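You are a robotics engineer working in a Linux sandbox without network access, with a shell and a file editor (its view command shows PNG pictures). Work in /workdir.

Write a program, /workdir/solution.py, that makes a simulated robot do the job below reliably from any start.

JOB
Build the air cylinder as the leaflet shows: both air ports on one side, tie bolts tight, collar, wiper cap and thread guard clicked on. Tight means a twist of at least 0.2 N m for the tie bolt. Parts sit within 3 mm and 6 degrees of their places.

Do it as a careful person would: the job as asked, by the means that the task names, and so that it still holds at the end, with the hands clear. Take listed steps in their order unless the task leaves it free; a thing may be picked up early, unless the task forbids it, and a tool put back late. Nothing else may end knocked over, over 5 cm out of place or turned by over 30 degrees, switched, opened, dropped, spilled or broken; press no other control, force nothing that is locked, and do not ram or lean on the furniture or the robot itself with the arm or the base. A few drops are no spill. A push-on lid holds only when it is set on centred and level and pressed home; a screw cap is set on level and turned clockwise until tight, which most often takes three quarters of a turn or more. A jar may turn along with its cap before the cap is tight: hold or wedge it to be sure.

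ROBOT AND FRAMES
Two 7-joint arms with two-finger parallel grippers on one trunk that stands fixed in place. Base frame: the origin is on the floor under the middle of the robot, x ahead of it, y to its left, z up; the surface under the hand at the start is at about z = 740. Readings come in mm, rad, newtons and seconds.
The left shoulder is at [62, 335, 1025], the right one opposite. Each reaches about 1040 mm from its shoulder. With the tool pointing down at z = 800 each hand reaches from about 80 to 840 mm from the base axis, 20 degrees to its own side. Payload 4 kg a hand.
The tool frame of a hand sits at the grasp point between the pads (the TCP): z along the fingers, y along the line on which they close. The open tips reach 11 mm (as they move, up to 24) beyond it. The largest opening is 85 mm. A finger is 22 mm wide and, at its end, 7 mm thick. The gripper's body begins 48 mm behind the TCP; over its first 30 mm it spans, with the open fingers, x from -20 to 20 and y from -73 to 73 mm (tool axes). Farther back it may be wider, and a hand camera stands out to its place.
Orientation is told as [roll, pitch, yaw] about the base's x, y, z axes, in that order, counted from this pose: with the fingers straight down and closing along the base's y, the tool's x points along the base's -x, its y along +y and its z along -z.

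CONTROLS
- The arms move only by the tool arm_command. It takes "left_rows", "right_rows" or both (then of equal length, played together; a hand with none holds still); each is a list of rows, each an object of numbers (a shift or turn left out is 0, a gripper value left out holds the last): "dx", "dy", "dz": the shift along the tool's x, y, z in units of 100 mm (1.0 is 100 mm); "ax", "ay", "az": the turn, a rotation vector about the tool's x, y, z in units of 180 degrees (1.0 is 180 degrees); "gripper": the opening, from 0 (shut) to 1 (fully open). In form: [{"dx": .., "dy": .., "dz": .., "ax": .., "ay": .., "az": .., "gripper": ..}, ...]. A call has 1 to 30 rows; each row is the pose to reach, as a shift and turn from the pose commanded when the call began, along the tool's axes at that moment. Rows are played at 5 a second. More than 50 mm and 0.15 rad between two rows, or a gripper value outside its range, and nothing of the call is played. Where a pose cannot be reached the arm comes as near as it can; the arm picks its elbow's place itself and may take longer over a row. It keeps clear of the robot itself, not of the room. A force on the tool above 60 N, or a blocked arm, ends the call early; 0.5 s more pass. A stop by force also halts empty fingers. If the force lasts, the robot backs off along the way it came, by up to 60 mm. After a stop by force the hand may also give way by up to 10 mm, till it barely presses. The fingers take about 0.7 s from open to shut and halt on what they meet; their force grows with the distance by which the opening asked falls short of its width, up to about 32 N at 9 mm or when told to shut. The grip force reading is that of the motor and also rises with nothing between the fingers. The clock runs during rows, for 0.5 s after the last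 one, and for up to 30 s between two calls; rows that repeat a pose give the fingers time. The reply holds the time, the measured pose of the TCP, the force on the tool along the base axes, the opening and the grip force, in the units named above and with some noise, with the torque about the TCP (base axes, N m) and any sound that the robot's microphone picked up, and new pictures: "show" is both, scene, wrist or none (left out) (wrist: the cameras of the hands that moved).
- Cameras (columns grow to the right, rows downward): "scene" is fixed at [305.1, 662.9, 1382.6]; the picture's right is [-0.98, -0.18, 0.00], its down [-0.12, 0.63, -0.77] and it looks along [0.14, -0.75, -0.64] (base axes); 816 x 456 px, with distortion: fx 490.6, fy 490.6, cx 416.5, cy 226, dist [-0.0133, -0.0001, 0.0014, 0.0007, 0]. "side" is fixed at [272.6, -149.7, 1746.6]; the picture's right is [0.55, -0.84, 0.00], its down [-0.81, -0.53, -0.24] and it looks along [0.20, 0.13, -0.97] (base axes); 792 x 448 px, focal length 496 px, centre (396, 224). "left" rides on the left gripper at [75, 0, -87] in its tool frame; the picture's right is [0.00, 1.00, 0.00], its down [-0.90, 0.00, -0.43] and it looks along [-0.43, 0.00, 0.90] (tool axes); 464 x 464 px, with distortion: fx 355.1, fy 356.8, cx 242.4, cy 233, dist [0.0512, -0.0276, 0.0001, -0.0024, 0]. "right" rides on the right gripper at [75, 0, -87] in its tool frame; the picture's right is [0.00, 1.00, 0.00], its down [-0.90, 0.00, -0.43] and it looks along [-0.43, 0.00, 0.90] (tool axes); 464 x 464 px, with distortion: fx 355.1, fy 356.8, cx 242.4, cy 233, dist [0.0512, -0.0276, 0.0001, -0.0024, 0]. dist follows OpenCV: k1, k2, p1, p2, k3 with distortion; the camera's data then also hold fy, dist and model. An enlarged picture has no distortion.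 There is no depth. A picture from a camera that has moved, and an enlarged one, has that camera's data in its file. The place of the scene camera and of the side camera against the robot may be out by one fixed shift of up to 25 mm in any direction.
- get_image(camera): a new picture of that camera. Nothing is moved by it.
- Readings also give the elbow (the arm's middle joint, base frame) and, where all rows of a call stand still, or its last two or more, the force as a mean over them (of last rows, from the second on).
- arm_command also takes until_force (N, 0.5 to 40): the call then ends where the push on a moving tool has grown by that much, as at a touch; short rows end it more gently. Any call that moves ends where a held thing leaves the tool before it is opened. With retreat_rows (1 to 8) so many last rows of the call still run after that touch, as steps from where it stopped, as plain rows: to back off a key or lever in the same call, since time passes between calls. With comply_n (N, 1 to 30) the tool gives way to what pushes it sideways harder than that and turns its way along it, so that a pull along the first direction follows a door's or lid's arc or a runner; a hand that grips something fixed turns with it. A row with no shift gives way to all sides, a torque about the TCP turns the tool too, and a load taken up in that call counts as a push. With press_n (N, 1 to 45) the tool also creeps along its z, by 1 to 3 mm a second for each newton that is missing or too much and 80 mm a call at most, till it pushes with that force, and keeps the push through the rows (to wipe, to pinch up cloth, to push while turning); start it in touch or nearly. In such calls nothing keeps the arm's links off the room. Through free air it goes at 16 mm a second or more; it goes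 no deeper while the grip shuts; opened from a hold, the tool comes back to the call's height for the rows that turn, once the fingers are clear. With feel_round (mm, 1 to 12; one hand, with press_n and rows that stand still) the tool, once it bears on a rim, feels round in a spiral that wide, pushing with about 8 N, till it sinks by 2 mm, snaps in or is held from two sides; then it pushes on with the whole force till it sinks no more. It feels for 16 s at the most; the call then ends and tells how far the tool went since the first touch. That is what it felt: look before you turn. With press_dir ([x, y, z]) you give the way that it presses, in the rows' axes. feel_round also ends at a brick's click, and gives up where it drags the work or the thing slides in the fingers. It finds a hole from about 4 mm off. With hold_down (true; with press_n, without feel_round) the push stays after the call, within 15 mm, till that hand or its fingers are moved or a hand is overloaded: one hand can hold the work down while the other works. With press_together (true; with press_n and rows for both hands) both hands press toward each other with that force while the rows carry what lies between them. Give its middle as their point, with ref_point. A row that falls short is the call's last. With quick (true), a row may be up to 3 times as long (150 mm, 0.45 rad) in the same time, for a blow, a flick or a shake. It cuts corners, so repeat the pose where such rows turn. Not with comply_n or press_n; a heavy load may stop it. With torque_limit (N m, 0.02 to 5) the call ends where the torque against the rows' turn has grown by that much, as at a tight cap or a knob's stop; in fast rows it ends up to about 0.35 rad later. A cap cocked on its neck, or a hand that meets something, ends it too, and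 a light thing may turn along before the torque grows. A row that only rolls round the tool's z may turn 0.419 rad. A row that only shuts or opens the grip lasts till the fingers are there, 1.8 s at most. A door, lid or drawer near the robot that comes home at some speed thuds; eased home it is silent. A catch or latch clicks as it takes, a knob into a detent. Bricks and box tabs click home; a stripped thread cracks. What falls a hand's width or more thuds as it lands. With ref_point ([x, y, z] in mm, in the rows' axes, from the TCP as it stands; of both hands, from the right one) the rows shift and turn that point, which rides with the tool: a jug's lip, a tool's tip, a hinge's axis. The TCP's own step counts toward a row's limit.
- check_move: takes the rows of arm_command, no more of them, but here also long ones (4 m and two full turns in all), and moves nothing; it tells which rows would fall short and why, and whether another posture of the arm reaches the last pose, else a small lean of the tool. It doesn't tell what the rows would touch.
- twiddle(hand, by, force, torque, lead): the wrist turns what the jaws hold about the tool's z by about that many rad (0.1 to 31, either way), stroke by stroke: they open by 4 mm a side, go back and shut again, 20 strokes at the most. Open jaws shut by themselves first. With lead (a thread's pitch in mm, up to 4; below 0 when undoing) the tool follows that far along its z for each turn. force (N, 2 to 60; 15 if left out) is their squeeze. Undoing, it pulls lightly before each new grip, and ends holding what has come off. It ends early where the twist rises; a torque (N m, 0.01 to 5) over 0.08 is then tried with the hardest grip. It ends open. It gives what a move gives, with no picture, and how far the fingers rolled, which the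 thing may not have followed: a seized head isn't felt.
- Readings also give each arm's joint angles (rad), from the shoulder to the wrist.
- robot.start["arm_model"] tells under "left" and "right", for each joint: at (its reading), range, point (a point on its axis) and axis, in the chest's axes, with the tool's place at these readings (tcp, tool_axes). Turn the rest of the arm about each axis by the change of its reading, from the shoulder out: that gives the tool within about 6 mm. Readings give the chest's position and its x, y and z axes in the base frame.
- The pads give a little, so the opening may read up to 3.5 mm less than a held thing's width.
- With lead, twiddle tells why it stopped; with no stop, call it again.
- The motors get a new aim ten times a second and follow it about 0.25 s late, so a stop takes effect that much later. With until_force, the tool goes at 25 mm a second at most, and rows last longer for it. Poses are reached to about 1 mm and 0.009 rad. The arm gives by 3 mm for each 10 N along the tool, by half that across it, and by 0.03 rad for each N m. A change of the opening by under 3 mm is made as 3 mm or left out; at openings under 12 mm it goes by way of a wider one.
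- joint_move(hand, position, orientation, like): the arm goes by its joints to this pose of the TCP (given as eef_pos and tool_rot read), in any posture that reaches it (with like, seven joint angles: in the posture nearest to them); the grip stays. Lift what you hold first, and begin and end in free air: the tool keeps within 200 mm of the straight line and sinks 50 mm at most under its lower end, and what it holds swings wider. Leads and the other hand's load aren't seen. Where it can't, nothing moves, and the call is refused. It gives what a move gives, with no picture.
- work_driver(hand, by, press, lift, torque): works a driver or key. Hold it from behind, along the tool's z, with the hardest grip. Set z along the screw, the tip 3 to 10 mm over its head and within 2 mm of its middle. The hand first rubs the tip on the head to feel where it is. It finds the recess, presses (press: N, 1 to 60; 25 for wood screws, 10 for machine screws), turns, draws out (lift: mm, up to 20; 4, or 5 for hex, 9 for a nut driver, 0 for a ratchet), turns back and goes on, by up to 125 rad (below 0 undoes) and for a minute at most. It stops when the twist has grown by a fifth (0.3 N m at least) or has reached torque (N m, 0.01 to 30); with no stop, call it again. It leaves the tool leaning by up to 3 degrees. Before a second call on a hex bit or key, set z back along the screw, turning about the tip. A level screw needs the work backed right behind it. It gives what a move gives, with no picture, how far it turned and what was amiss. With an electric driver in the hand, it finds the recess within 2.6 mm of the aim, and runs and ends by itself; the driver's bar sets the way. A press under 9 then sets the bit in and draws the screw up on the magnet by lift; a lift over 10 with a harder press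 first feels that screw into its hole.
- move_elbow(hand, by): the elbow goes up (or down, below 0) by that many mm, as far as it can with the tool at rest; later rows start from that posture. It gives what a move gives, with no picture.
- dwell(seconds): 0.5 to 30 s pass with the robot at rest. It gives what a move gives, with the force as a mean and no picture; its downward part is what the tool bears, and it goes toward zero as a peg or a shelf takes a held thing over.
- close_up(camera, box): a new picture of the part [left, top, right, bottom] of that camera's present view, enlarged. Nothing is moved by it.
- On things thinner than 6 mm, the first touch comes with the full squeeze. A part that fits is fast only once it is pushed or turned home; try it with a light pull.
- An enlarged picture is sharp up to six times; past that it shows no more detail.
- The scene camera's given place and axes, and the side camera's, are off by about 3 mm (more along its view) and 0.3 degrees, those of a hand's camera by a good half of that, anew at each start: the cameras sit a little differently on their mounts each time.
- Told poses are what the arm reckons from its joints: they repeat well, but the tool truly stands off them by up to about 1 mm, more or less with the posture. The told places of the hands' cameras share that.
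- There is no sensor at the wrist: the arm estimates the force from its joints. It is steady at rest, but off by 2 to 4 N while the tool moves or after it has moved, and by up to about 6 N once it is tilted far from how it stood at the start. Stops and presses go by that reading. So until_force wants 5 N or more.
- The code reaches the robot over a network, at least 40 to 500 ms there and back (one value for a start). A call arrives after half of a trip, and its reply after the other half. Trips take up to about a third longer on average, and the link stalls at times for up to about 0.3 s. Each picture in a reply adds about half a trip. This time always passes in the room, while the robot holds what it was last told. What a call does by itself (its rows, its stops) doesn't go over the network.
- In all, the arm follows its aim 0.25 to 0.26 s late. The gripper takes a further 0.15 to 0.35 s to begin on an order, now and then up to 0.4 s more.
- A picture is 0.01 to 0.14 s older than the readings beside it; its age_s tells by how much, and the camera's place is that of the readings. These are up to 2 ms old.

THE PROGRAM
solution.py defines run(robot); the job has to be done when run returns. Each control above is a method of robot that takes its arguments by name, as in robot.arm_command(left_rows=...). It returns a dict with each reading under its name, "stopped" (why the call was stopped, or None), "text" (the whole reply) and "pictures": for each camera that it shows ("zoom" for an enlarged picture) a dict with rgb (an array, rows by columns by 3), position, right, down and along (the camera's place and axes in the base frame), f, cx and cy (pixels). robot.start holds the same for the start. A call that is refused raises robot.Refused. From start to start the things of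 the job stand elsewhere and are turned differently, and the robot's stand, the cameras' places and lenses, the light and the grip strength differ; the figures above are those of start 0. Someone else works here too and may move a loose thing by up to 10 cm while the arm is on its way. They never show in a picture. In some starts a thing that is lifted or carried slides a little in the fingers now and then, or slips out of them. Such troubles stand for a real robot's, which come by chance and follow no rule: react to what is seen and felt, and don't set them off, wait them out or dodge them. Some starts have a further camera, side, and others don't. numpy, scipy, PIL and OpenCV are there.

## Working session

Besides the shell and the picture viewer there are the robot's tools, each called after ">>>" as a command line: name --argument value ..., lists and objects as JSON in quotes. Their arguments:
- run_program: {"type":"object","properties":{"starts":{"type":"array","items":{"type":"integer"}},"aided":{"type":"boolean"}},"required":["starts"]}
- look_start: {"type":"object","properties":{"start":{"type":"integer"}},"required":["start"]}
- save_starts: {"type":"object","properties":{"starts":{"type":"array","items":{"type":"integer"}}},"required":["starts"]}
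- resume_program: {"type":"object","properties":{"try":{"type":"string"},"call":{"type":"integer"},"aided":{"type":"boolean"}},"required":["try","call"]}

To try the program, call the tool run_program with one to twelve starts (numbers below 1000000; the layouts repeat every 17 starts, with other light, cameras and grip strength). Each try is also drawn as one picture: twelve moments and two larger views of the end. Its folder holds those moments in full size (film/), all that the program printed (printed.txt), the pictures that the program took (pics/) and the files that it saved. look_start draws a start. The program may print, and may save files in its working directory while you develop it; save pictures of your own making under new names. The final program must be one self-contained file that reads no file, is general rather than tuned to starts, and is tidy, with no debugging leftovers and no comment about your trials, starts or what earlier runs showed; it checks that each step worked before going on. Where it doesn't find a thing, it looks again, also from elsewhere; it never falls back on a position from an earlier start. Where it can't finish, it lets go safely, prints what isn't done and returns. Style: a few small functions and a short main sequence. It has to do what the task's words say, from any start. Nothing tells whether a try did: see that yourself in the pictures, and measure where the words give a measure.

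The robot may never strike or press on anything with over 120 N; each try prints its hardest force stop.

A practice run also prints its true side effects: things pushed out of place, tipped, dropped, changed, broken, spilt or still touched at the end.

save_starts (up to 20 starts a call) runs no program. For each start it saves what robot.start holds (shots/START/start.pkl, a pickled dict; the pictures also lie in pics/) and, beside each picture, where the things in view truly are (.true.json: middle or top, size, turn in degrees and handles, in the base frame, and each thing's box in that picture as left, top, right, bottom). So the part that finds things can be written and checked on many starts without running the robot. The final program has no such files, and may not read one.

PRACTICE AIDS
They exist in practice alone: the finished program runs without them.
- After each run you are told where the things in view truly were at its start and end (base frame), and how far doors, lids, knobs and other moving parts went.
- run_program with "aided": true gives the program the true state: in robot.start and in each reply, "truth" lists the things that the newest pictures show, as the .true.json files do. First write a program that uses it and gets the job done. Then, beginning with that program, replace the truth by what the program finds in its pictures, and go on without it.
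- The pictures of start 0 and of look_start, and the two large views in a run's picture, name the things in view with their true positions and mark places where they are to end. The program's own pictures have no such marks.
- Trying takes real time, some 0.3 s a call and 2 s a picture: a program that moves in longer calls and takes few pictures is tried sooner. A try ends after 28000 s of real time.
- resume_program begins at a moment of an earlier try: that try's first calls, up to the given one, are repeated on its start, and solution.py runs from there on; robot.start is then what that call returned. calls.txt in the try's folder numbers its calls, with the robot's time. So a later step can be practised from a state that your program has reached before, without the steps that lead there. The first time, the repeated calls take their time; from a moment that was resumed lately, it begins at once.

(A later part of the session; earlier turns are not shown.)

```bash
cd /workdir && cat src/g_moves.py
```

```text
# ---------------------------------------------------------------- moving and looking

class Cell:
    """The robot at its bench. One arm works at a time while the other one rests."""

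    def __init__(self, robot):
        self.robot, self.bench = robot, Bench()
        self.arms = Arm(robot, 'left'), Arm(robot, 'right')
        self.faults = Trouble, robot.Refused, ValueError  # the last one from a fit that has nothing to go by
        self.views = []      # those of the last survey
        self.witness = None  # the arm that last located the cylinder; the two arms reckon a little differently

    def change_over(self, arm):
        return 0.5 * (gap(arm.at, arm.rest) < 10)

    def park(self, but=None):
        for arm in self.arms[::-1]:
            if arm is not but and gap(arm.at, arm.rest) > 10:
                self.swing(arm, arm.rest, tool(np.pi), None if arm.load else OPEN)

    def travel(self, arm, at, R, opening=None):
        self.park(but=arm)
        self.swing(arm, at, R, opening)

    def swing(self, arm, at, R, opening):
        """Goes up, across by the joints on a path that is clear, and carefully down to a pose."""
        relief = self.bench.relief()
        points = np.vstack([cloud(OPEN, 0)[0][::3], *(arm.load.solids() if arm.load else [])])

        def route(at, R, floor, inward):
            way = way_up(arm, at, R, points, floor)
            top, tipped = way[-1]
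            inside = top + inward * unit(([400, 0, 0] - top) * [1, 1, 0])
            return (way[-1:] if np.allclose(tipped, R) else way) + [(inside, tipped)] * (inward > 0)

        for floor, inward in ((CRUISE, 0), (CRUISE + 40, 0), (CRUISE + 40, 60), (CRUISE + 80, 90)):
            for stop, tipped in route(*arm.aim, floor, inward):
                if np.linalg.norm(stop - arm.at) > 3:
                    arm.move(stop, tipped)
            *down, top = route(at, R, floor, inward)
            if relief.crowding(placed(points, *arm.poses(np.linspace(arm.joints, arm.posture(*top), 24)))).max() < 1:
                break
        arm.jump(*top, arm.posture(*top))
        for pose in down[::-1] + [(at, R)]:
            if arm.move(*pose, touch=12, opening=opening):
                raise arm.mishap('something is in the way of the hand')


def survey(cell, count):
    """Pictures the bench from above with both hands, and takes note of what stands where.

    Surveys in a row are made from different places, and every other one trusts nothing that was found before.
    """
    R, views, shift = tool(np.pi, -0.445), [], ((0, 0), (-50, 60), (20, -50))[count % 3]
    cell.park()
    for arm, places in zip(cell.arms, (((450, 180), (700, 180), (450, -80)), ((700, -100), (720, -360), (450, -350)))):
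        for place in places:
            at = np.append(np.add(place, shift), 1190) - R @ CAMERA
            cell.travel(arm, at, arm.within_reach(at, R), OPEN)
            views.append(arm.picture())
        arm.grey = np.median([view.grey for view in views[-3:]], 0)
    cell.views = views
    cell.bench.update(views, afresh=count % 2)


def examine(cell, name, near):
    """Looks at a place from three sides, and then more closely if the part is small.

    Returns how well the part is seen there, and the part in whatever pose it has, or None.
    """
    arms, best, part = cell.arms, 0, None
    for reach, distances in ((130, (300, 340, 380)), (35, (240, 280, 330, 380)))[:1 if name not in SMALL else 2]:
        views = []
        for _ in range(3):
            cost, arm, at, R = plan_look(cell, arms, near, SPINS, (0.1, 0.3, -0.1, -0.3), distances, views)
            if np.isfinite(cost):
                cell.travel(arm, at, R, OPEN)
                arms, views = [arm], views + [arm.zoom(near[None], reach)]
        score, seen = cell.bench.identify(views, name, near) if views else (0, None)
        if score < 0.22:
            break
        best, part, near = max(best, score), seen, seen.middle
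    return best, part


def retrieve(cell, name):
    """Finds out where and how the loose parts of this name lie, after one may have been dropped or knocked over.

    A faint sighting only counts if no better one turns up.
    """
    def note(score, part):
        if score > 0.33:
            bench.add(part)
        elif part:
            faint.append((score, part))

    bench, faint = cell.bench, []
    for part in [part for part in bench.loose if part.name == name and part.gauge is not KNOB]:
        bench.remove(part)
        score, seen = examine(cell, name, part.middle)
        note(score, (seen or part).like(part))
    for near in bench.hints(cell.views, name) if name in bench.missing() else []:
        if name in bench.missing():
            note(*examine(cell, name, near))
    for _, part in sorted(faint, key=lambda t: -t[0]):
        if name in bench.missing() and all(gap(p.middle, part.middle) > 10 for p in bench.loose if p.name == name):
            bench.add(part)


def look(cell, arm, part, reach, play):
    """A close look at a part: its pose, how well that fits, and the picture."""
    view = arm.zoom(part.showpiece(), reach + 4)
    view.hide(cell.bench.in_front_of(part, part.point([0, 0, part.shape.face[2]])[2]))
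    view.hide(arm.held().solids() if arm.load else [])
    at, Q, score = view.fit(part.gauge, part.at, part.Q, reach, play)
    return Part(part.name, at, Q), score, view


def locate_cylinder(cell, arm):
    """Measures where the cylinder stands, if the arm's camera has enough of it in sight."""
    anchor = cell.bench.anchor()
    seen, score, view = look(cell, arm, anchor, 6, (2, 2, 0.4, 0, 0, 0.03))
    if view.in_sight(anchor) > 0.2:
        if score < 0.3:
            raise Trouble('the cylinder does not stand where it stood')
        cell.bench.shift_cylinder(anchor, seen.at, seen.Q)
        cell.witness = arm


def view_cylinder(cell, arms, target, yaws=SPINS):
    """Brings the camera of one of the arms to bear on a point of the cylinder, locates it, and returns that arm."""
    _, arm, at, R = plan_look(cell, arms, target, yaws, (0.3, 0.15, 0.45, 0), (210, 250, 290, 330))
    cell.travel(arm, at, R, OPEN)
    locate_cylinder(cell, arm)
    return arm


def calibrate(cell, arm):
    """Finds how the arm's camera truly sits on its mount, by looking at one part from four sides."""
    def plan(part):
        return [plan_look(cell, [arm], part.point([0, 0, part.shape.face[2]]), SPINS[6 * k:6 * k + 5], (0, 0.2, -0.2, -0.4),
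                          np.array([0, 30, -30, 70]) + (190, 260)[k % 2]) for k in range(4)]

    def misses(x):
        spots = []
        for picture, spot in sightings:
            told, true = View(picture), View(picture, x[:6])
            spots.append(true.eye + true.axes @ told.axes.T @ (spot - told.eye) - x[6:])
        return np.r_[np.ravel(spots) / 0.2, x[:3] / 2, x[3:6] / 0.25, (x[8] - part.point(mark)[2]) / 0.5]

    names = 'base', 'head', 'piston disc', 'guide ring', 'magnet ring'
    parts = [p for p in cell.bench.built + cell.bench.loose if p.name in names]
    part = min(parts, key=lambda p: max(gap(p.at, arm.shoulder), 560) + 150 * (not p.shape.plate))
    mark, sightings, arm.correction = [0, 0, part.shape.face[2]], [], np.zeros(6)
    for cost, _, at, R in plan(part):
        if np.isfinite(cost):
            cell.travel(arm, at, R, OPEN)
            seen, score, view = look(cell, arm, part, 9, (3, 3, 3, 0.003, 0.003, 0.05))
            if score < 0.2:
                raise Trouble(f'the {part.name} is not where it was')
            sightings.append((view.told, seen.point(mark)))
    if len(sightings) < 3:
        raise Trouble(f'the {part.name} cannot be seen from enough sides')
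    arm.correction = least_squares(misses, np.r_[np.zeros(6), sightings[0][1]]).x[:6]


def measure_load(arm):
    """Measures how the held part sits in the fingers."""
    part = arm.held()
    soft = RECIPES[part.name].squeeze and not RECIPES[part.name].inside
    squash = arm.R @ np.diag([1, (arm.width / 2 + 0.4) / part.shape.radius if soft else 1, 1]) @ arm.R.T
    play = (1.5, 1, 1.5, 0, 0, 0) if part.gauge is KNOB else (1.5, 1, 1.5, 0.015, 0.05, 0.015)
    view = arm.zoom(part.showpiece(), 10)
    at, Q, score = view.fit(part.gauge, part.at, squash @ part.Q, 5, play, 4.5, arm.R)
    if score < 0.35:
        at, Q, score = view.fit(part.gauge, part.at, squash @ part.Q, 7, play, 13.5, arm.R)
    if not credible(view, Part(part.name, at, Q), score) and (RECIPES[part.name].squeeze or score < 0.25):
        raise Trouble(f'the {part.name} is not seen in the fingers')
    arm.carry(Part(part.name, at, Rotation.from_matrix(np.linalg.solve(squash, Q)).as_matrix()))
    if part.gauge is KNOB:
        measure_tip(arm)


def find_tip(view, bolt):
    """The held bolt swung about its knob to where the view shows its tip, and the score."""
    knob = bolt.point([0, 0, GRIP_ON_KNOB])

    def swung(end):
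        Q = turn(np.cross(bolt.Q[:, 2], unit(knob - end))) @ bolt.Q
        return knob - GRIP_ON_KNOB * Q[:, 2], Q

    at, Q = swung(view.search(bolt.shape, bolt.at, bolt.Q, 20, pivot=GRIP_ON_KNOB)[0])
    found = []
    for offset in (0, 16, -16):  # one end of the thread is easily taken for the other
        sight = at + offset * Q[:, 2] - view.eye
        guess = view.eye + sight * ((at - view.eye) @ Q[:, 2]) / (sight @ Q[:, 2])
        end, score = view.search(THREAD, *swung(guess), 7, GRIP_ON_KNOB)
        seen = Part(bolt.name, *swung(end))
        goes_on = view.search(STUB, seen.point([0, 0, -16]), seen.Q, 0)[1]
        found.append((score - max(goes_on, 0) / 2, seen))
    return max(found, key=lambda t: t[0])


def measure_tip(arm):
    """Measures where a held bolt points to. Its tip is seen against three backgrounds, lest their edges mislead."""
    (home, R), layers = arm.aim, []
    for shift in sorted((45, -45, 80, -80), key=lambda y: arm.strain(home + y * R[:, 1], R) + abs(y) / 50)[:2] + [0]:
        arm.move(home + shift * R[:, 1])
        view = arm.zoom(arm.held().point([(0, 0, -10), (0, 0, 20)]), 22)
        layers.append(view.rgb)
    view.layers = layers
    score, bolt = find_tip(view, arm.held())
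    if score < 0.2:
        raise Trouble('the tip of the bolt is not seen')
    arm.carry(bolt)


def pick(cell, part, plan):
    """Looks at a part once more from close by, grips it and lifts it."""
    arm, recipe, lift = plan.arm, plan.recipe, clearing(part) * UP
    at, R = tool_pose(plan.grasp, part)
    arm.release = spread(part.name, recipe)
    cell.travel(arm, at + lift, R, arm.release)
    seen, score, view = look(cell, arm, part, 8 if part.upright else 4, (2, 2, 0.2, 0, 0, 0.05 * bool(part.shape.plate)))
    if not credible(view, seen, score) or part.name in SMALL and part.upright and score < 0.33:
        raise Trouble(f'the {part.name} is not where it was')
    part.at, part.Q = seen.at, seen.Q
    at, R = tool_pose(plan.grasp, part)
    into_bore = recipe.inside or recipe.wall
    outward = part.Q[:, 2] * np.sign(part.Q[2, 2]) if into_bore else UP
    arm.move(at + lift - 10 * UP, R)
    for depth in ([-14] if outward[2] < 0.99 else []) + [4 if recipe.inside else 0]:
        if arm.move(at - depth * outward, step=4, touch=6) and (arm.at - at) @ outward > 2.5:
            raise arm.mishap(f'the fingers do not get down round the {part.name}')
    arm.grip(recipe.squeeze)
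    if abs(arm.width - max(recipe.width, recipe.squeeze)) > 2.5 + 0.06 * recipe.width:
        arm.grip(arm.release)
        raise arm.mishap(f'the fingers missed the {part.name}')
    cell.bench.remove(part)
    arm.carry(part)
    arm.hold, arm.source = arm.width, (part, arm.at, arm.R)
    arm.move(at + 20 * UP, step=5)
    arm.move(at + lift, step=15)


def lower(arm, height, slop):
    """Lowers the held part to a height, feeling for the hole if it meets a rim. Tells whether it got near enough."""
    for feel in (False,) if arm.load.name == 'tie bolt' else (False, True):
        if feel:
            arm.press(8, feel_round=4)
        arm.move(arm.aim[0] - max(arm.held().at[2] - height, 0) * UP, step=3, touch=6)
        if arm.held().at[2] < height + slop:
            return True
    return False


def put(cell, plan, goal, entry):
    """Lowers the held part from the height `entry` to the pose that `goal()` gives, and lets go of it."""
    arm, recipe, name = plan.arm, plan.recipe, plan.arm.load.name

    def pose(height):
        return tool_pose(arm.load, goal().raised(height - goal().at[2]), plan.spin)

    on_cylinder = cell.bench.flush_with(goal())
    cell.travel(arm, *pose(entry + 12))
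    for _ in range(3):
        if on_cylinder or goal().upright and name in LONG:
            measure_load(arm)
        if on_cylinder:
            locate_cylinder(cell, arm)
        aim = goal().at[2] + recipe.aim + plan.rise
        arm.move(*pose(max(entry, aim) + 5), step=15)
        if lower(arm, aim, recipe.slop + plan.rise / 2):
            break
        arm.rise(entry + 12 - arm.held().at[2])
    else:
        raise Trouble(f'the {name} does not go in')
    if recipe.clicks and not recipe.free:
        arm.press(25)
    arm.let_go()


def set_aside(cell, part, plan, goal):
    """Carries a part to another place on the table."""
    pick(cell, part, plan)
    put(cell, replace(plan, recipe=replace(plan.recipe, aim=-3, slop=8 if goal.upright else 20)), lambda: goal, goal.at[2])
    cell.bench.add(goal if goal.upright else (examine(cell, goal.name, goal.middle)[1] or goal).like(goal))


def put_back(cell):
    """Returns whatever is held to where it was taken from, as it was gripped or else as it has been seen since."""
    for arm in cell.arms:
        if arm.load:
            part, *gripped = arm.source
            for at, R in (gripped, tool_pose(arm.load, part)):
                cell.travel(arm, at + clearing(part) * UP, R)
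                if lower(arm, part.at[2] - 3, 12):
                    break
            cell.bench.add(part)
            arm.let_go()


def set_down(cell):
    """Lowers whatever is still held onto what is below it."""
    for arm in cell.arms:
        if arm.load:
            arm.move(arm.at - (arm.held().at[2] - TABLE) * UP, step=5, touch=6)
            arm.let_go()
```

```bash
cd /workdir && cat src/e_arm.py src/f_plan.py
```

```text
# ---------------------------------------------------------------- the arms

CAMERA = np.array([75.0, 0.0, -87.0])
OPTICS = np.array([[0, 1, 0], [-0.9024, 0, -0.431], [-0.431, 0, 0.9024]])  # the camera's right, down and along
UPPER_ARM, FOREARM, WRIST, EASY_REACH = 420.8, 314.3, 309.5, 722
SHOULDER_TORQUE = 33.8  # N m, the most that leaves enough for lifting
OPEN = 85


def tip(opening):
    """How far the finger tips stand beyond the TCP."""
    return np.sqrt(57.15 ** 2 - (opening / 2 - 5.5) ** 2) - 32.25


def gripper(opening, end, step=np.inf, inset=0):
    """Solids of the hand in the tool frame, with the finger tips at `end`."""
    w = opening / 2
    finger = ((11, w + inset, w + 8, end - 14, end), (11, w + inset, w + 13, end - 38, end - 14),
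              (18, w + inset, w + 30, -48, end - 36), (18, 42, 50 + 0.55 * w, -66, -48), (18, 42, 66 + 0.17 * w, -96, -66))
    body = ((-20, 20), (-42, 42), (-103, -48)), ((-55, -27), (-18, 18), (-121, -85)), ((65, 99), (-15, 15), (-119, -85))
    wrist = box((30, 77), (-48, 48), (-165, -140), 2 * step), np.vstack([circle(r, z) for r, z in (
        (38, -103), (38, -140), (46, -170), (46, -220), (50, -290), (50, -360))])
    return ([box((-x, x), (side * a, side * b), (low, high), step) for x, a, b, low, high in finger for side in (-1, 1)]
            + [box(*spans, step) for spans in body] + list(wrist))


class Arm:
    """An arm with its gripper and camera.

    `load` is the part that it holds, in the tool frame, at the opening `hold`; `release` is the opening that lets it go;
    `source` is that part as it lay, with the pose in which it was gripped.
    """

    def __init__(self, robot, hand):
        self.robot, self.hand, side = robot, hand, 1 if hand == 'left' else -1
        self.shoulder = robot.start['chest position'] + np.array([60, 330 * side, 0])
        self.rest, self.other_rest = np.array([240, 330 * side, 1120]), np.array([240, -330 * side, 1120])
        self.signs = np.array([-side, 1, side, 1, side, 1, side])
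        self.lens, self.correction, self.grey = robot.start['pictures'][hand], np.zeros(6), None
        self.load, self.hold, self.release, self.source = None, 0, OPEN, None
        self.sounds, self.mishaps, self.mount = '', [], LEVEL
        self.read(robot.start)
        self.mount = self.poses(self.joints[None])[1][0].T @ self.R

    def read(self, reply, aim=None):
        """Takes in a reply. `aim` is the pose that was commanded, and is kept unless the tool has not got there."""
        self.at = np.array(reply[self.hand + '_eef_pos'])
        self.R = Rotation.from_euler('xyz', reply[self.hand + '_tool_rot']).as_matrix() @ DOWN
        self.aim = aim if aim and not reply['stopped'] and np.linalg.norm(aim[0] - self.at) < 2.5 else (self.at, self.R)
        self.joints, self.width = reply[self.hand + '_joint angles'] * self.signs, reply[self.hand + '_width']
        self.sounds += str(reply.get('heard', ''))
        if self.load and self.width < self.hold - 4:
            name = self.load.name
            self.grip(min(self.hold + 8, OPEN))
            raise Trouble(f'the {name} slipped out of the fingers')
        return reply['stopped'] or ''

    def poses(self, joints):
        """The tool poses for rows of joint angles."""
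        upper = Rotation.from_euler('ZYZ', joints[:, :3])
        fore = upper * Rotation.from_euler('Y', joints[:, 3:4])
        R = (fore * Rotation.from_euler('ZYZ', joints[:, 4:])).as_matrix() @ self.mount
        return self.shoulder + UPPER_ARM * upper.apply(UP) + FOREARM * fore.apply(UP) + WRIST * R[..., 2], R

    def posture(self, at, R):
        """The joint angles, elbow up, for one tool pose or for many."""
        d = at - WRIST * R[..., 2] - self.shoulder
        elbow = np.arccos(np.clip(((d * d).sum(-1) - UPPER_ARM ** 2 - FOREARM ** 2) / (2 * UPPER_ARM * FOREARM), -1, 1))
        swing = np.arctan2(d[..., 1], d[..., 0])
        lift = np.arctan2(gap(d, 0), d[..., 2]) - np.arctan2(FOREARM * np.sin(elbow), UPPER_ARM + FOREARM * np.cos(elbow))
        fore = Rotation.from_euler('ZY', np.stack([swing, lift + elbow], -1))
        wrist = (fore.inv() * Rotation.from_matrix(R @ self.mount.T)).as_euler('ZYZ')
        return np.concatenate([np.stack([swing, lift, 0 * lift, elbow], -1), wrist], -1)

    def elbow(self, at, R):
        return self.shoulder + UPPER_ARM * Rotation.from_euler('ZY', self.posture(at, R)[..., :2]).apply(UP)

    def strain(self, at, R, weight=0):
        """Zero for a comfortable pose, more near the arm's limits or after a mishap there, infinite beyond the limits."""
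        elbow, twist, bend, roll = np.moveaxis(abs(self.posture(at, R)[..., 3:]), -1, 0)
        wrist = at - WRIST * R[..., 2]
        apart = np.minimum(gap(at, self.other_rest), gap(wrist, self.other_rest))
        torque = (30.6 * gap(wrist, self.shoulder) + (10 + weight) * gap(at, self.shoulder)) / 1000
        room = np.array([elbow - 0.25, 2.5 - elbow, (2.8 - twist) / 3, (bend - 0.25) / 1.5, 1.97 - bend, (2.8 - roll) / 1.5,
                         apart / 300 - 0.7, (SHOULDER_TORQUE - torque) / 5])
        mishaps = sum((gap(at, place) < 40) & ((R * axes).sum((-2, -1)) > 2.85) for place, axes in self.mishaps)
        return np.where(room.min(0) > 0, 2 * np.maximum(0, 0.4 - room).sum(0) + mishaps, np.inf)

    def mishap(self, text):
        """A trouble that may be due to the present pose, which is less liked from now on."""
        self.mishaps.append((self.at, self.R))
        return Trouble(text)

    def within_reach(self, at, R):
        """The orientation tipped, wrist toward the shoulder, until the arm reaches the place in it."""
        for _ in range(2):
            d = at - WRIST * R[..., 2] - self.shoulder
            axis, excess = np.cross(R[..., 2], unit(d)), np.linalg.norm(d, axis=-1) - EASY_REACH
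            R = turn(axis * np.clip(excess / WRIST / (axis * axis).sum(-1), 0, 0.5)[..., None]) @ R
        return R

    def play(self, path, opening=None, **options):
        """Runs through tool poses, and returns why it stopped early, if it did."""
        for first in range(0, len(path), 30):
            rows, (start, axes) = [], self.aim
            for at, R in path[first:first + 30]:
                shift, spin = (at - start) @ axes / 100, Rotation.from_matrix(axes.T @ R).as_rotvec() / np.pi
                rows.append(dict(zip(('dx', 'dy', 'dz', 'ax', 'ay', 'az'), [*shift.tolist(), *spin.tolist()])))
            if opening is not None:
                rows[0]['gripper'] = min(float(opening) / OPEN, 1.0)
            reply = self.robot.arm_command(**{self.hand + '_rows': rows}, **options)
            stopped = self.read(reply, (at, R))
            if stopped:
                return stopped
        return ''

    def move(self, at, R=None, step=40, touch=None, opening=None):
        """Goes straight to a pose. With `touch` (N) it stops on contact, and tells whether it did.

        The force reading wanders, so a contact far from the goal counts only when it is met twice.
        """
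        R, met = self.aim[1] if R is None else R, np.inf
        for _ in range(5):
            start, axes = self.aim
            spin = Rotation.from_matrix(R @ axes.T).as_rotvec()
            n = int(max(np.linalg.norm(at - start) / step, np.linalg.norm(spin) / 0.14)) + 1
            path = [(start + (at - start) * k / n, turn(spin * k / n) @ axes) for k in [*range(1, n + 1), n]]
            stopped = self.play(path, opening, **({'until_force': touch} if touch else {}))
            short = np.linalg.norm(at - self.at)
            if touch and 'force' in stopped:
                if short < 9 or short > met - 4:
                    return True
                met = short
            elif stopped and 'held thing' not in stopped:
                raise self.mishap(stopped)
            elif not stopped and (short < 2.5 or touch and short < 6):
                return short >= 2.5 and touch < 10
        raise self.mishap(f'the {self.hand} hand falls short of its goal')

    def jump(self, at, R, joints, splits=2):
        """Goes to a pose by the joints; in stages, and at last in straight steps, if the swing is refused."""
        try:
            stopped = self.read(self.robot.joint_move(
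                hand=self.hand, position=at.tolist(), like=(joints * self.signs).tolist(),
                orientation=Rotation.from_matrix(R @ DOWN).as_euler('xyz').tolist()), (at, R))
        except self.robot.Refused:
            way = np.linspace(self.joints, joints, 5)[1:]
            poses = list(zip(*self.poses(way)))
            if splits:
                self.jump(*poses[1], way[1], splits - 1)
                return self.jump(at, R, joints, splits - 1)
            for pose in poses[:-1] + [(at, R)]:
                self.move(*pose)
            return
        if stopped and 'held thing' not in stopped:
            raise self.mishap(stopped)
        if stopped:
            self.jump(at, R, joints)

    def rise(self, height):
        self.move(self.aim[0] + height * UP, step=8)

    def grip(self, opening):
        self.load = None
        self.play([self.aim] * 4, opening)

    def let_go(self):
        self.grip(self.release)
        self.rise(25)

    def press(self, force, **options):
        """Pushes straight down with a steady force."""
        self.play([self.aim] * 9, press_n=force, press_dir=(-UP @ self.R).tolist(), **options)
        self.aim = self.at, self.R

    def carry(self, part):
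        """Takes note of where the held part is."""
        self.load = Part(part.name, (part.at - self.at) @ self.R, self.R.T @ part.Q)

    def held(self):
        return Part(self.load.name, self.at + self.R @ self.load.at, self.R @ self.load.Q)

    def solids(self):
        return [self.at + solid @ self.R.T for solid in gripper(self.width, tip(self.width) + 1)[:11]]

    def picture(self):
        return View(self.robot.get_image(camera=self.hand)['pictures'][self.hand], self.correction).hide_hand(self.solids())

    def zoom(self, points, margin):
        """An enlarged picture of these points and of so many mm round them."""
        d = ((points - self.at) @ self.R - CAMERA) @ OPTICS.T
        scale, side = self.lens['f'] / d[:, 2:].clip(20), len(self.lens['rgb']) - 1
        uv = [self.lens['cx'], self.lens['cy']] + scale * d[:, :2]
        low, high = (uv - margin * scale).min(0).clip(0, side), (uv + margin * scale).max(0).clip(0, side)
        size = int(max(side / 6, *(high - low)))
        left, top = ((low + high - size) / 2).clip(0, side - size).astype(int).tolist()
        reply = self.robot.close_up(camera=self.hand, box=[left, top, left + size, top + size])
        return View(reply['pictures']['zoom'], self.correction, self.grey).hide_hand(self.solids())


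# ---------------------------------------------------------------- planning

@dataclass(frozen=True)
class Recipe:
    """How a part is held and set in. Heights count from its underside."""
    width: float            # between the pads while it is held
    tips: float = 1         # height of the finger tips
    aim: float = 0          # how far above its seat it is brought before it is let go
    slop: float = 2         # how much higher than that it may come to rest
    free: float = 0         # the height on the cylinder from which it may be left to slide down
    squeeze: float = 0      # the opening that is asked for to hold it
    lean: float = 0.6       # the most that the hand may lean
    sides: tuple = ()       # heights at which it may also be held from the side
    inside: float = 0       # for a soft ring that is held by its bore: the opening at which the fingers are free in it
    wall: float = 0         # for a soft ring that is held by its wall: how far that is from its axis
    weight: float = 0       # N
    clicks: bool = False
    flips: bool = False     # whether it may be held like this while it is upside down, too


GRIP_ON_KNOB = 153
RECIPES = {
    'base': Recipe(80, 15, lean=0.75, weight=12),
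    'barrel seal': Recipe(31, 0.5, aim=3, slop=8, squeeze=35, lean=0, inside=26),
    'bumper ring': Recipe(31, 0, aim=6.5, squeeze=31, lean=0.45),
    'piston rod': Recipe(16, 131, aim=-4, slop=14, sides=(110, 85), weight=4),
    'piston seal': Recipe(48.8, free=84, lean=0.75),
    'guide ring': Recipe(48.8, free=84, lean=0.75),
    'magnet ring': Recipe(47, free=84, lean=0.75),
    'piston disc': Recipe(48.3, free=180),
    'collar': Recipe(28, aim=2, free=180, clicks=True),
    'barrel': Recipe(57, 79, free=58, sides=(70,)),
    'stepped seal': Recipe(20.6, 2.3, aim=3.5, slop=6, squeeze=24.6, lean=0, inside=17.6),
    'head': Recipe(34, 28, aim=-2, slop=5, lean=0.45, weight=4.5),
    'tie bolt': Recipe(24.8, 141, aim=-2, slop=8, sides=(GRIP_ON_KNOB,)),
    'guide bush': Recipe(23.2, 18, aim=-2, slop=4.5, sides=(22,)),
    'wiper cap': Recipe(32.4, 2, aim=5, slop=6, clicks=True),
    'thread guard': Recipe(19, 4, aim=8, slop=6, clicks=True),
}
# Further holds on a fallen part, which only serve to set it down elsewhere.
SPARE_HOLDS = {
    'barrel seal': Recipe(3.5, -2.5, lean=1, wall=26),
    'bumper ring': Recipe(31, squeeze=31, sides=(4, 9)),
    'piston seal': Recipe(48.8, sides=(4, 9)),
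    'guide ring': Recipe(48.8, sides=(4, 9)),
    'magnet ring': Recipe(47, sides=(4, 8)),
    'piston disc': Recipe(48.3, sides=(4, 8)),
    'collar': Recipe(28, 0, lean=0.75, sides=(5, 10), flips=True),
    'barrel': Recipe(57, 79, sides=(48,)),
    'stepped seal': Recipe(9, 0.5, lean=1, wall=24.5, flips=True),
    'head': Recipe(34, 27, lean=1),
    'tie bolt': Recipe(6, 141, lean=-1, sides=(115, 85, 55)),
    'guide bush': Recipe(23.2, 18, sides=(14,)),
    'wiper cap': Recipe(32.4, 1, lean=0.75, sides=(6.5, 12), flips=True),
    'thread guard': Recipe(19, 4, lean=0.75, sides=(4, 9, 13.5), flips=True),
}
ELBOW_ROOM = 115  # kept between the elbow and the wall on the right
CRUISE = 960  # things are carried above this height


def spread(name, recipe):
    """The opening with which a part is approached and let go."""
    across = 2 * SHAPES[name].face[1] if recipe.tips < 2 and not recipe.wall else 0
    return recipe.inside or min(OPEN, max(recipe.width, across) + 14)


@lru_cache(None)
def cloud(opening, width):
    """Points on the hand, and for each the clearance that it should keep below itself."""
    P = np.vstack(gripper(opening, tip(width), 8, 3))
    return P, 0.15 * (tip(width) - P[:, 2])


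def upright_grasp(name, lean, tips, width):
    """A part in the frame of a hand that leans over it, with the fingers' lowest corner at height `tips`.

    The part's axis runs through the middle of what the pads cover of it.
    """
    R, side, slope = tool(0, lean), np.copysign(1, lean), np.tan(abs(lean)) + 1e-9
    depth = 0.6 * min(SHAPES[name].height - tips, 20)
    inward = (min(depth / slope, 22 / np.cos(lean) - depth * slope) - depth * slope) / 2
    return Part(name, (R @ [11 * side, 0, tip(width)] + [side * inward, 0, -tips]) @ R, R.T)


def grasps(name, recipe):
    """The ways to hold a part, with their costs. One that is pressed on while it is held needs a nearly upright hand."""
    most = 0.15 if recipe.clicks and not recipe.free else recipe.lean
    leans = [0] + [side * lean for lean in (0.07, 0.15, 0.3, 0.45, 0.6, 0.75, 1) for side in (1, -1)]
    found = [(0, upright_grasp(name, lean, recipe.tips, recipe.width)) for lean in leans if abs(lean) <= most]
    found += [(0, Part(name, *grasp.reversed())) for _, grasp in found if recipe.flips]
    if recipe.wall:
        found = [(0, Part(name, grasp.at + [0, y, 0], grasp.Q)) for _, grasp in found for y in (-recipe.wall, recipe.wall)]
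    for depth, height, lean, side in product((7, 3), recipe.sides, np.radians(np.arange(30, 140, 15)), (-1, 1)):
        R = tool(0, side * lean)
        found.append((3.5 - depth / 2, Part(name, np.array([0, 0, tip(recipe.width) - depth]) - height * UP @ R, R.T)))
    return found


def shows_tip(grasp):
    """Whether the camera sees the far end of a bolt that is held like this, past its knob."""
    end, knob = (unit(grasp.point([0, 0, height]) - CAMERA) for height in (0, GRIP_ON_KNOB))
    return end @ OPTICS[2] > 0.87 and end @ knob < np.cos(0.2)


def tool_pose(grasp, part, spin=LEVEL):
    """Where the tool is while it has this grasp on the part, for one spin about the part's axis or for many."""
    R = part.Q @ spin @ grasp.Q.T
    return part.at - R @ grasp.at, R


def placed(points, at, R):
    return at[..., None, :] + points @ np.swapaxes(R, -1, -2)


def way_up(arm, at, R, points, floor):
    """Poses that take the points straight up above `floor`, tipped where the arm's reach ends."""
    height = np.maximum(floor - placed(points, at, R)[..., 2].min(-1), 0)[..., None]
    return [(at + share * height * UP, arm.within_reach(at + share * height * UP, R)) for share in (0.25, 0.5, 0.75, 1)]


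def effort(arm, relief, at, R, hand, lift=0, load=None):
    """The cost of working at each of these tool poses, of rising from it by `lift`, and of the way on up."""
    weight = RECIPES[load.name].weight if load else 0
    cost = 1.5 * np.arccos(np.clip(-R[:, 2, 2], -1, 1)) + arm.strain(at, R, weight) + arm.strain(at + lift * UP, R, weight)
    cost += relief.crowding(arm.elbow(at, R)[:, None] - [0, ELBOW_ROOM, 0]) + np.where(abs(R[:, 2, 1]) < 0.3, 0, np.inf)
    k = np.isfinite(cost)
    if k.any():
        points = np.vstack([hand[0][::2], *(load.solids() if load else [])])
        way = way_up(arm, (at + lift * UP)[k], R[k], points, CRUISE)
        crowding = relief.crowding(placed(hand[0], at[k], R[k]), hand[1])
        for stop, tipped in way:
            angle = np.linalg.norm(tipped[..., 2] - R[k, :, 2], axis=1)
            if angle.max() > 0.01:
                crowding = np.maximum(crowding, np.where(angle > 0.01, relief.crowding(placed(points, stop, tipped)), 0))
        cost[k] += crowding + angle + arm.strain(stop, tipped) / 2
    return cost


def clearing(part):
    """How far above the grasp the hand looks at a part, which is also how far it first lifts it."""
    return max(50, part.shape.height - RECIPES[part.name].tips + 25) if part.upright else 70


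@dataclass
class Plan:
    cost: float
    arm: Arm = None
    recipe: Recipe = None
    grasp: Part = None
    spin: np.ndarray = None  # about the part's axis, between its pose in the grasp and its goal
    rise: float = 0          # how far above its aim the part is let go, for the hand to stay off the rod


def plan_carry(cell, part, goal, entry, recipe):
    """The cheapest way to carry a part to `goal`, coming down from the height `entry`."""
    bench, hand = cell.bench, cloud(spread(part.name, recipe), recipe.width)
    spins = np.array([rz(a) for a in ((0, np.pi) if part.name == 'base' else SPINS)])
    around = bench.relief([part] + bench.flush_with(part, 12 * bool(recipe.inside)))
    beside = bench.relief([part] + bench.flush_with(goal))
    best, aim = Plan(np.inf), goal.raised(max(recipe.aim, 0))
    for (dislike, grasp), arm in product(grasps(part.name, recipe), cell.arms):
        if goal.gauge is KNOB and not shows_tip(grasp):
            continue
        take = dislike + effort(arm, around, *tool_pose(grasp, part, spins), hand, clearing(part), grasp)
        if take.min() >= best.cost:
            continue
        at, R = tool_pose(grasp, aim, spins)
        rises = beside.rises(placed(hand[0][hand[0][:, 2] < -47], at, R)).clip(0)[..., None] * bool(recipe.free)
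        rise, clear = rises[3], np.minimum(rises[-1], rises[3] + 20)
        put = effort(arm, beside, at + clear * UP, R, hand, np.maximum(entry + 12 - aim.at[2] - clear, 0), grasp)
        put += (0.01 * rise + 8 * (rise > max(TABLE + recipe.free - aim.at[2], 0)))[:, 0]
        i, j = [(take + put).argmin()] * 2 if part.shape.plate else (take.argmin(), put.argmin())
        cost = take[i] + put[j] + cell.change_over(arm)
        if cost < best.cost:
            held = Part(part.name, grasp.at, grasp.Q @ spins[i].T)
            best = Plan(cost, arm, recipe, held, spins[j] @ spins[i].T, rise[j, 0])
    return best


def plan_look(cell, arms, target, yaws, leans, distances, unlike=()):
    """The cost, the arm and the tool pose of the best view of a point, preferably unlike some earlier views."""
    choices = list(product(yaws, leans, distances))
    R = np.array([tool(yaw, lean) for yaw, lean, _ in choices])
    at = np.array([target - Rk @ (CAMERA + distance * OPTICS[2]) for Rk, (_, _, distance) in zip(R, choices)])
    liking = np.array([abs(lean - leans[0]) * 5 + abs(distance - distances[0]) / 80 for _, lean, distance in choices])
    liking += sum(30 * np.exp(9 * (R @ OPTICS[2] @ unit(target - view.eye) - 1)) for view in unlike)
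    relief, eyes = cell.bench.relief(), at + R @ CAMERA
    in_way = Relief(cell.bench.beside(target)).rises(np.linspace(target, eyes, 40, axis=1)[:, 8:])[5] > 0
    costs = liking + 4 * in_way + [effort(arm, relief, at, R, cloud(OPEN, OPEN)) + cell.change_over(arm) for arm in arms]
    i, k = np.unravel_index(costs.argmin(), costs.shape)
    return costs[i, k], arms[i], at[k], R[k]


def remoteness(cell, places):
    """How far beyond the comfortable reach of both arms these places lie."""
    near, far = np.sort([gap(places, arm.shoulder) for arm in cell.arms], 0)
    return np.maximum(0, far - 620) + 3 * np.maximum(0, near - 610)


def free_spots(cell, part, Q):
    """Clear places on the table for a part in this orientation, the best first, with their costs."""
    places, relief, r = cell.bench.free_places(), cell.bench.relief([part]), 0.7 * part.shape.radius
    outline = np.vstack([box((-r, r), (-r, r), (0, part.shape.height), 14), *part.shape.hulls]) @ Q.T
    room = relief.room(places[:, None] + outline).min(1)
    costs = 60 / room.clip(1, 70) + remoteness(cell, places) / 15 + gap(places, [450, 0, 0]) / 300
    costs[room <= 8] = np.inf
    spots, underside = [], (np.vstack(part.shape.hulls) @ Q.T)[:, 2].min()
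    while len(spots) < 3 and np.isfinite(costs.min()):
        k = costs.argmin()
        spots.append((costs[k], Part(part.name, places[k] - underside * UP, Q)))
        costs[gap(places, places[k]) < 50] = np.inf
    return spots


def plan_aside(cell, part):
    """The cheapest way to carry a part to a clear place, and that place.

    It is stood up there if it can be; or else let go aslant, so that it falls onto its underside; or else laid down.
    """
    shape = part.shape
    slants = [slant for slant in (0.6, 1.05, 1.25) if slant < np.arctan2(shape.radius, shape.height / 2) - 0.1]
    slants += [np.pi / 2] * bool(shape.height > shape.radius or tilt(part.Q) > 2)
    yaws = SPINS[::6] if shape.plate and not part.upright else [0]
    poses = [(0, rz(heading(part.Q) + yaw)) for yaw in yaws if part.name != 'tie bolt']
    recipes = [replace(RECIPES[part.name], aim=0, free=0, clicks=False)]
    if not part.upright:
        poses += [(6 + 4 * slant ** 2 + 3 * np.cos(yaw), rz(yaw) @ ry(slant)) for slant, yaw in product(slants, SPINS[::6])]
        recipes += [SPARE_HOLDS[part.name]] if part.name in SPARE_HOLDS else []
    best = np.inf, Plan(np.inf), None
    for dislike, Q in sorted(poses, key=lambda t: t[0]):
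        for (cost, goal), recipe in product(free_spots(cell, part, Q), recipes):
            if dislike + cost < best[0]:
                plan = plan_carry(cell, part, goal.raised(1), TABLE, recipe)
                best = min(best, (dislike + cost + plan.cost, plan, goal), key=lambda t: t[0])
    return best[1:]
```

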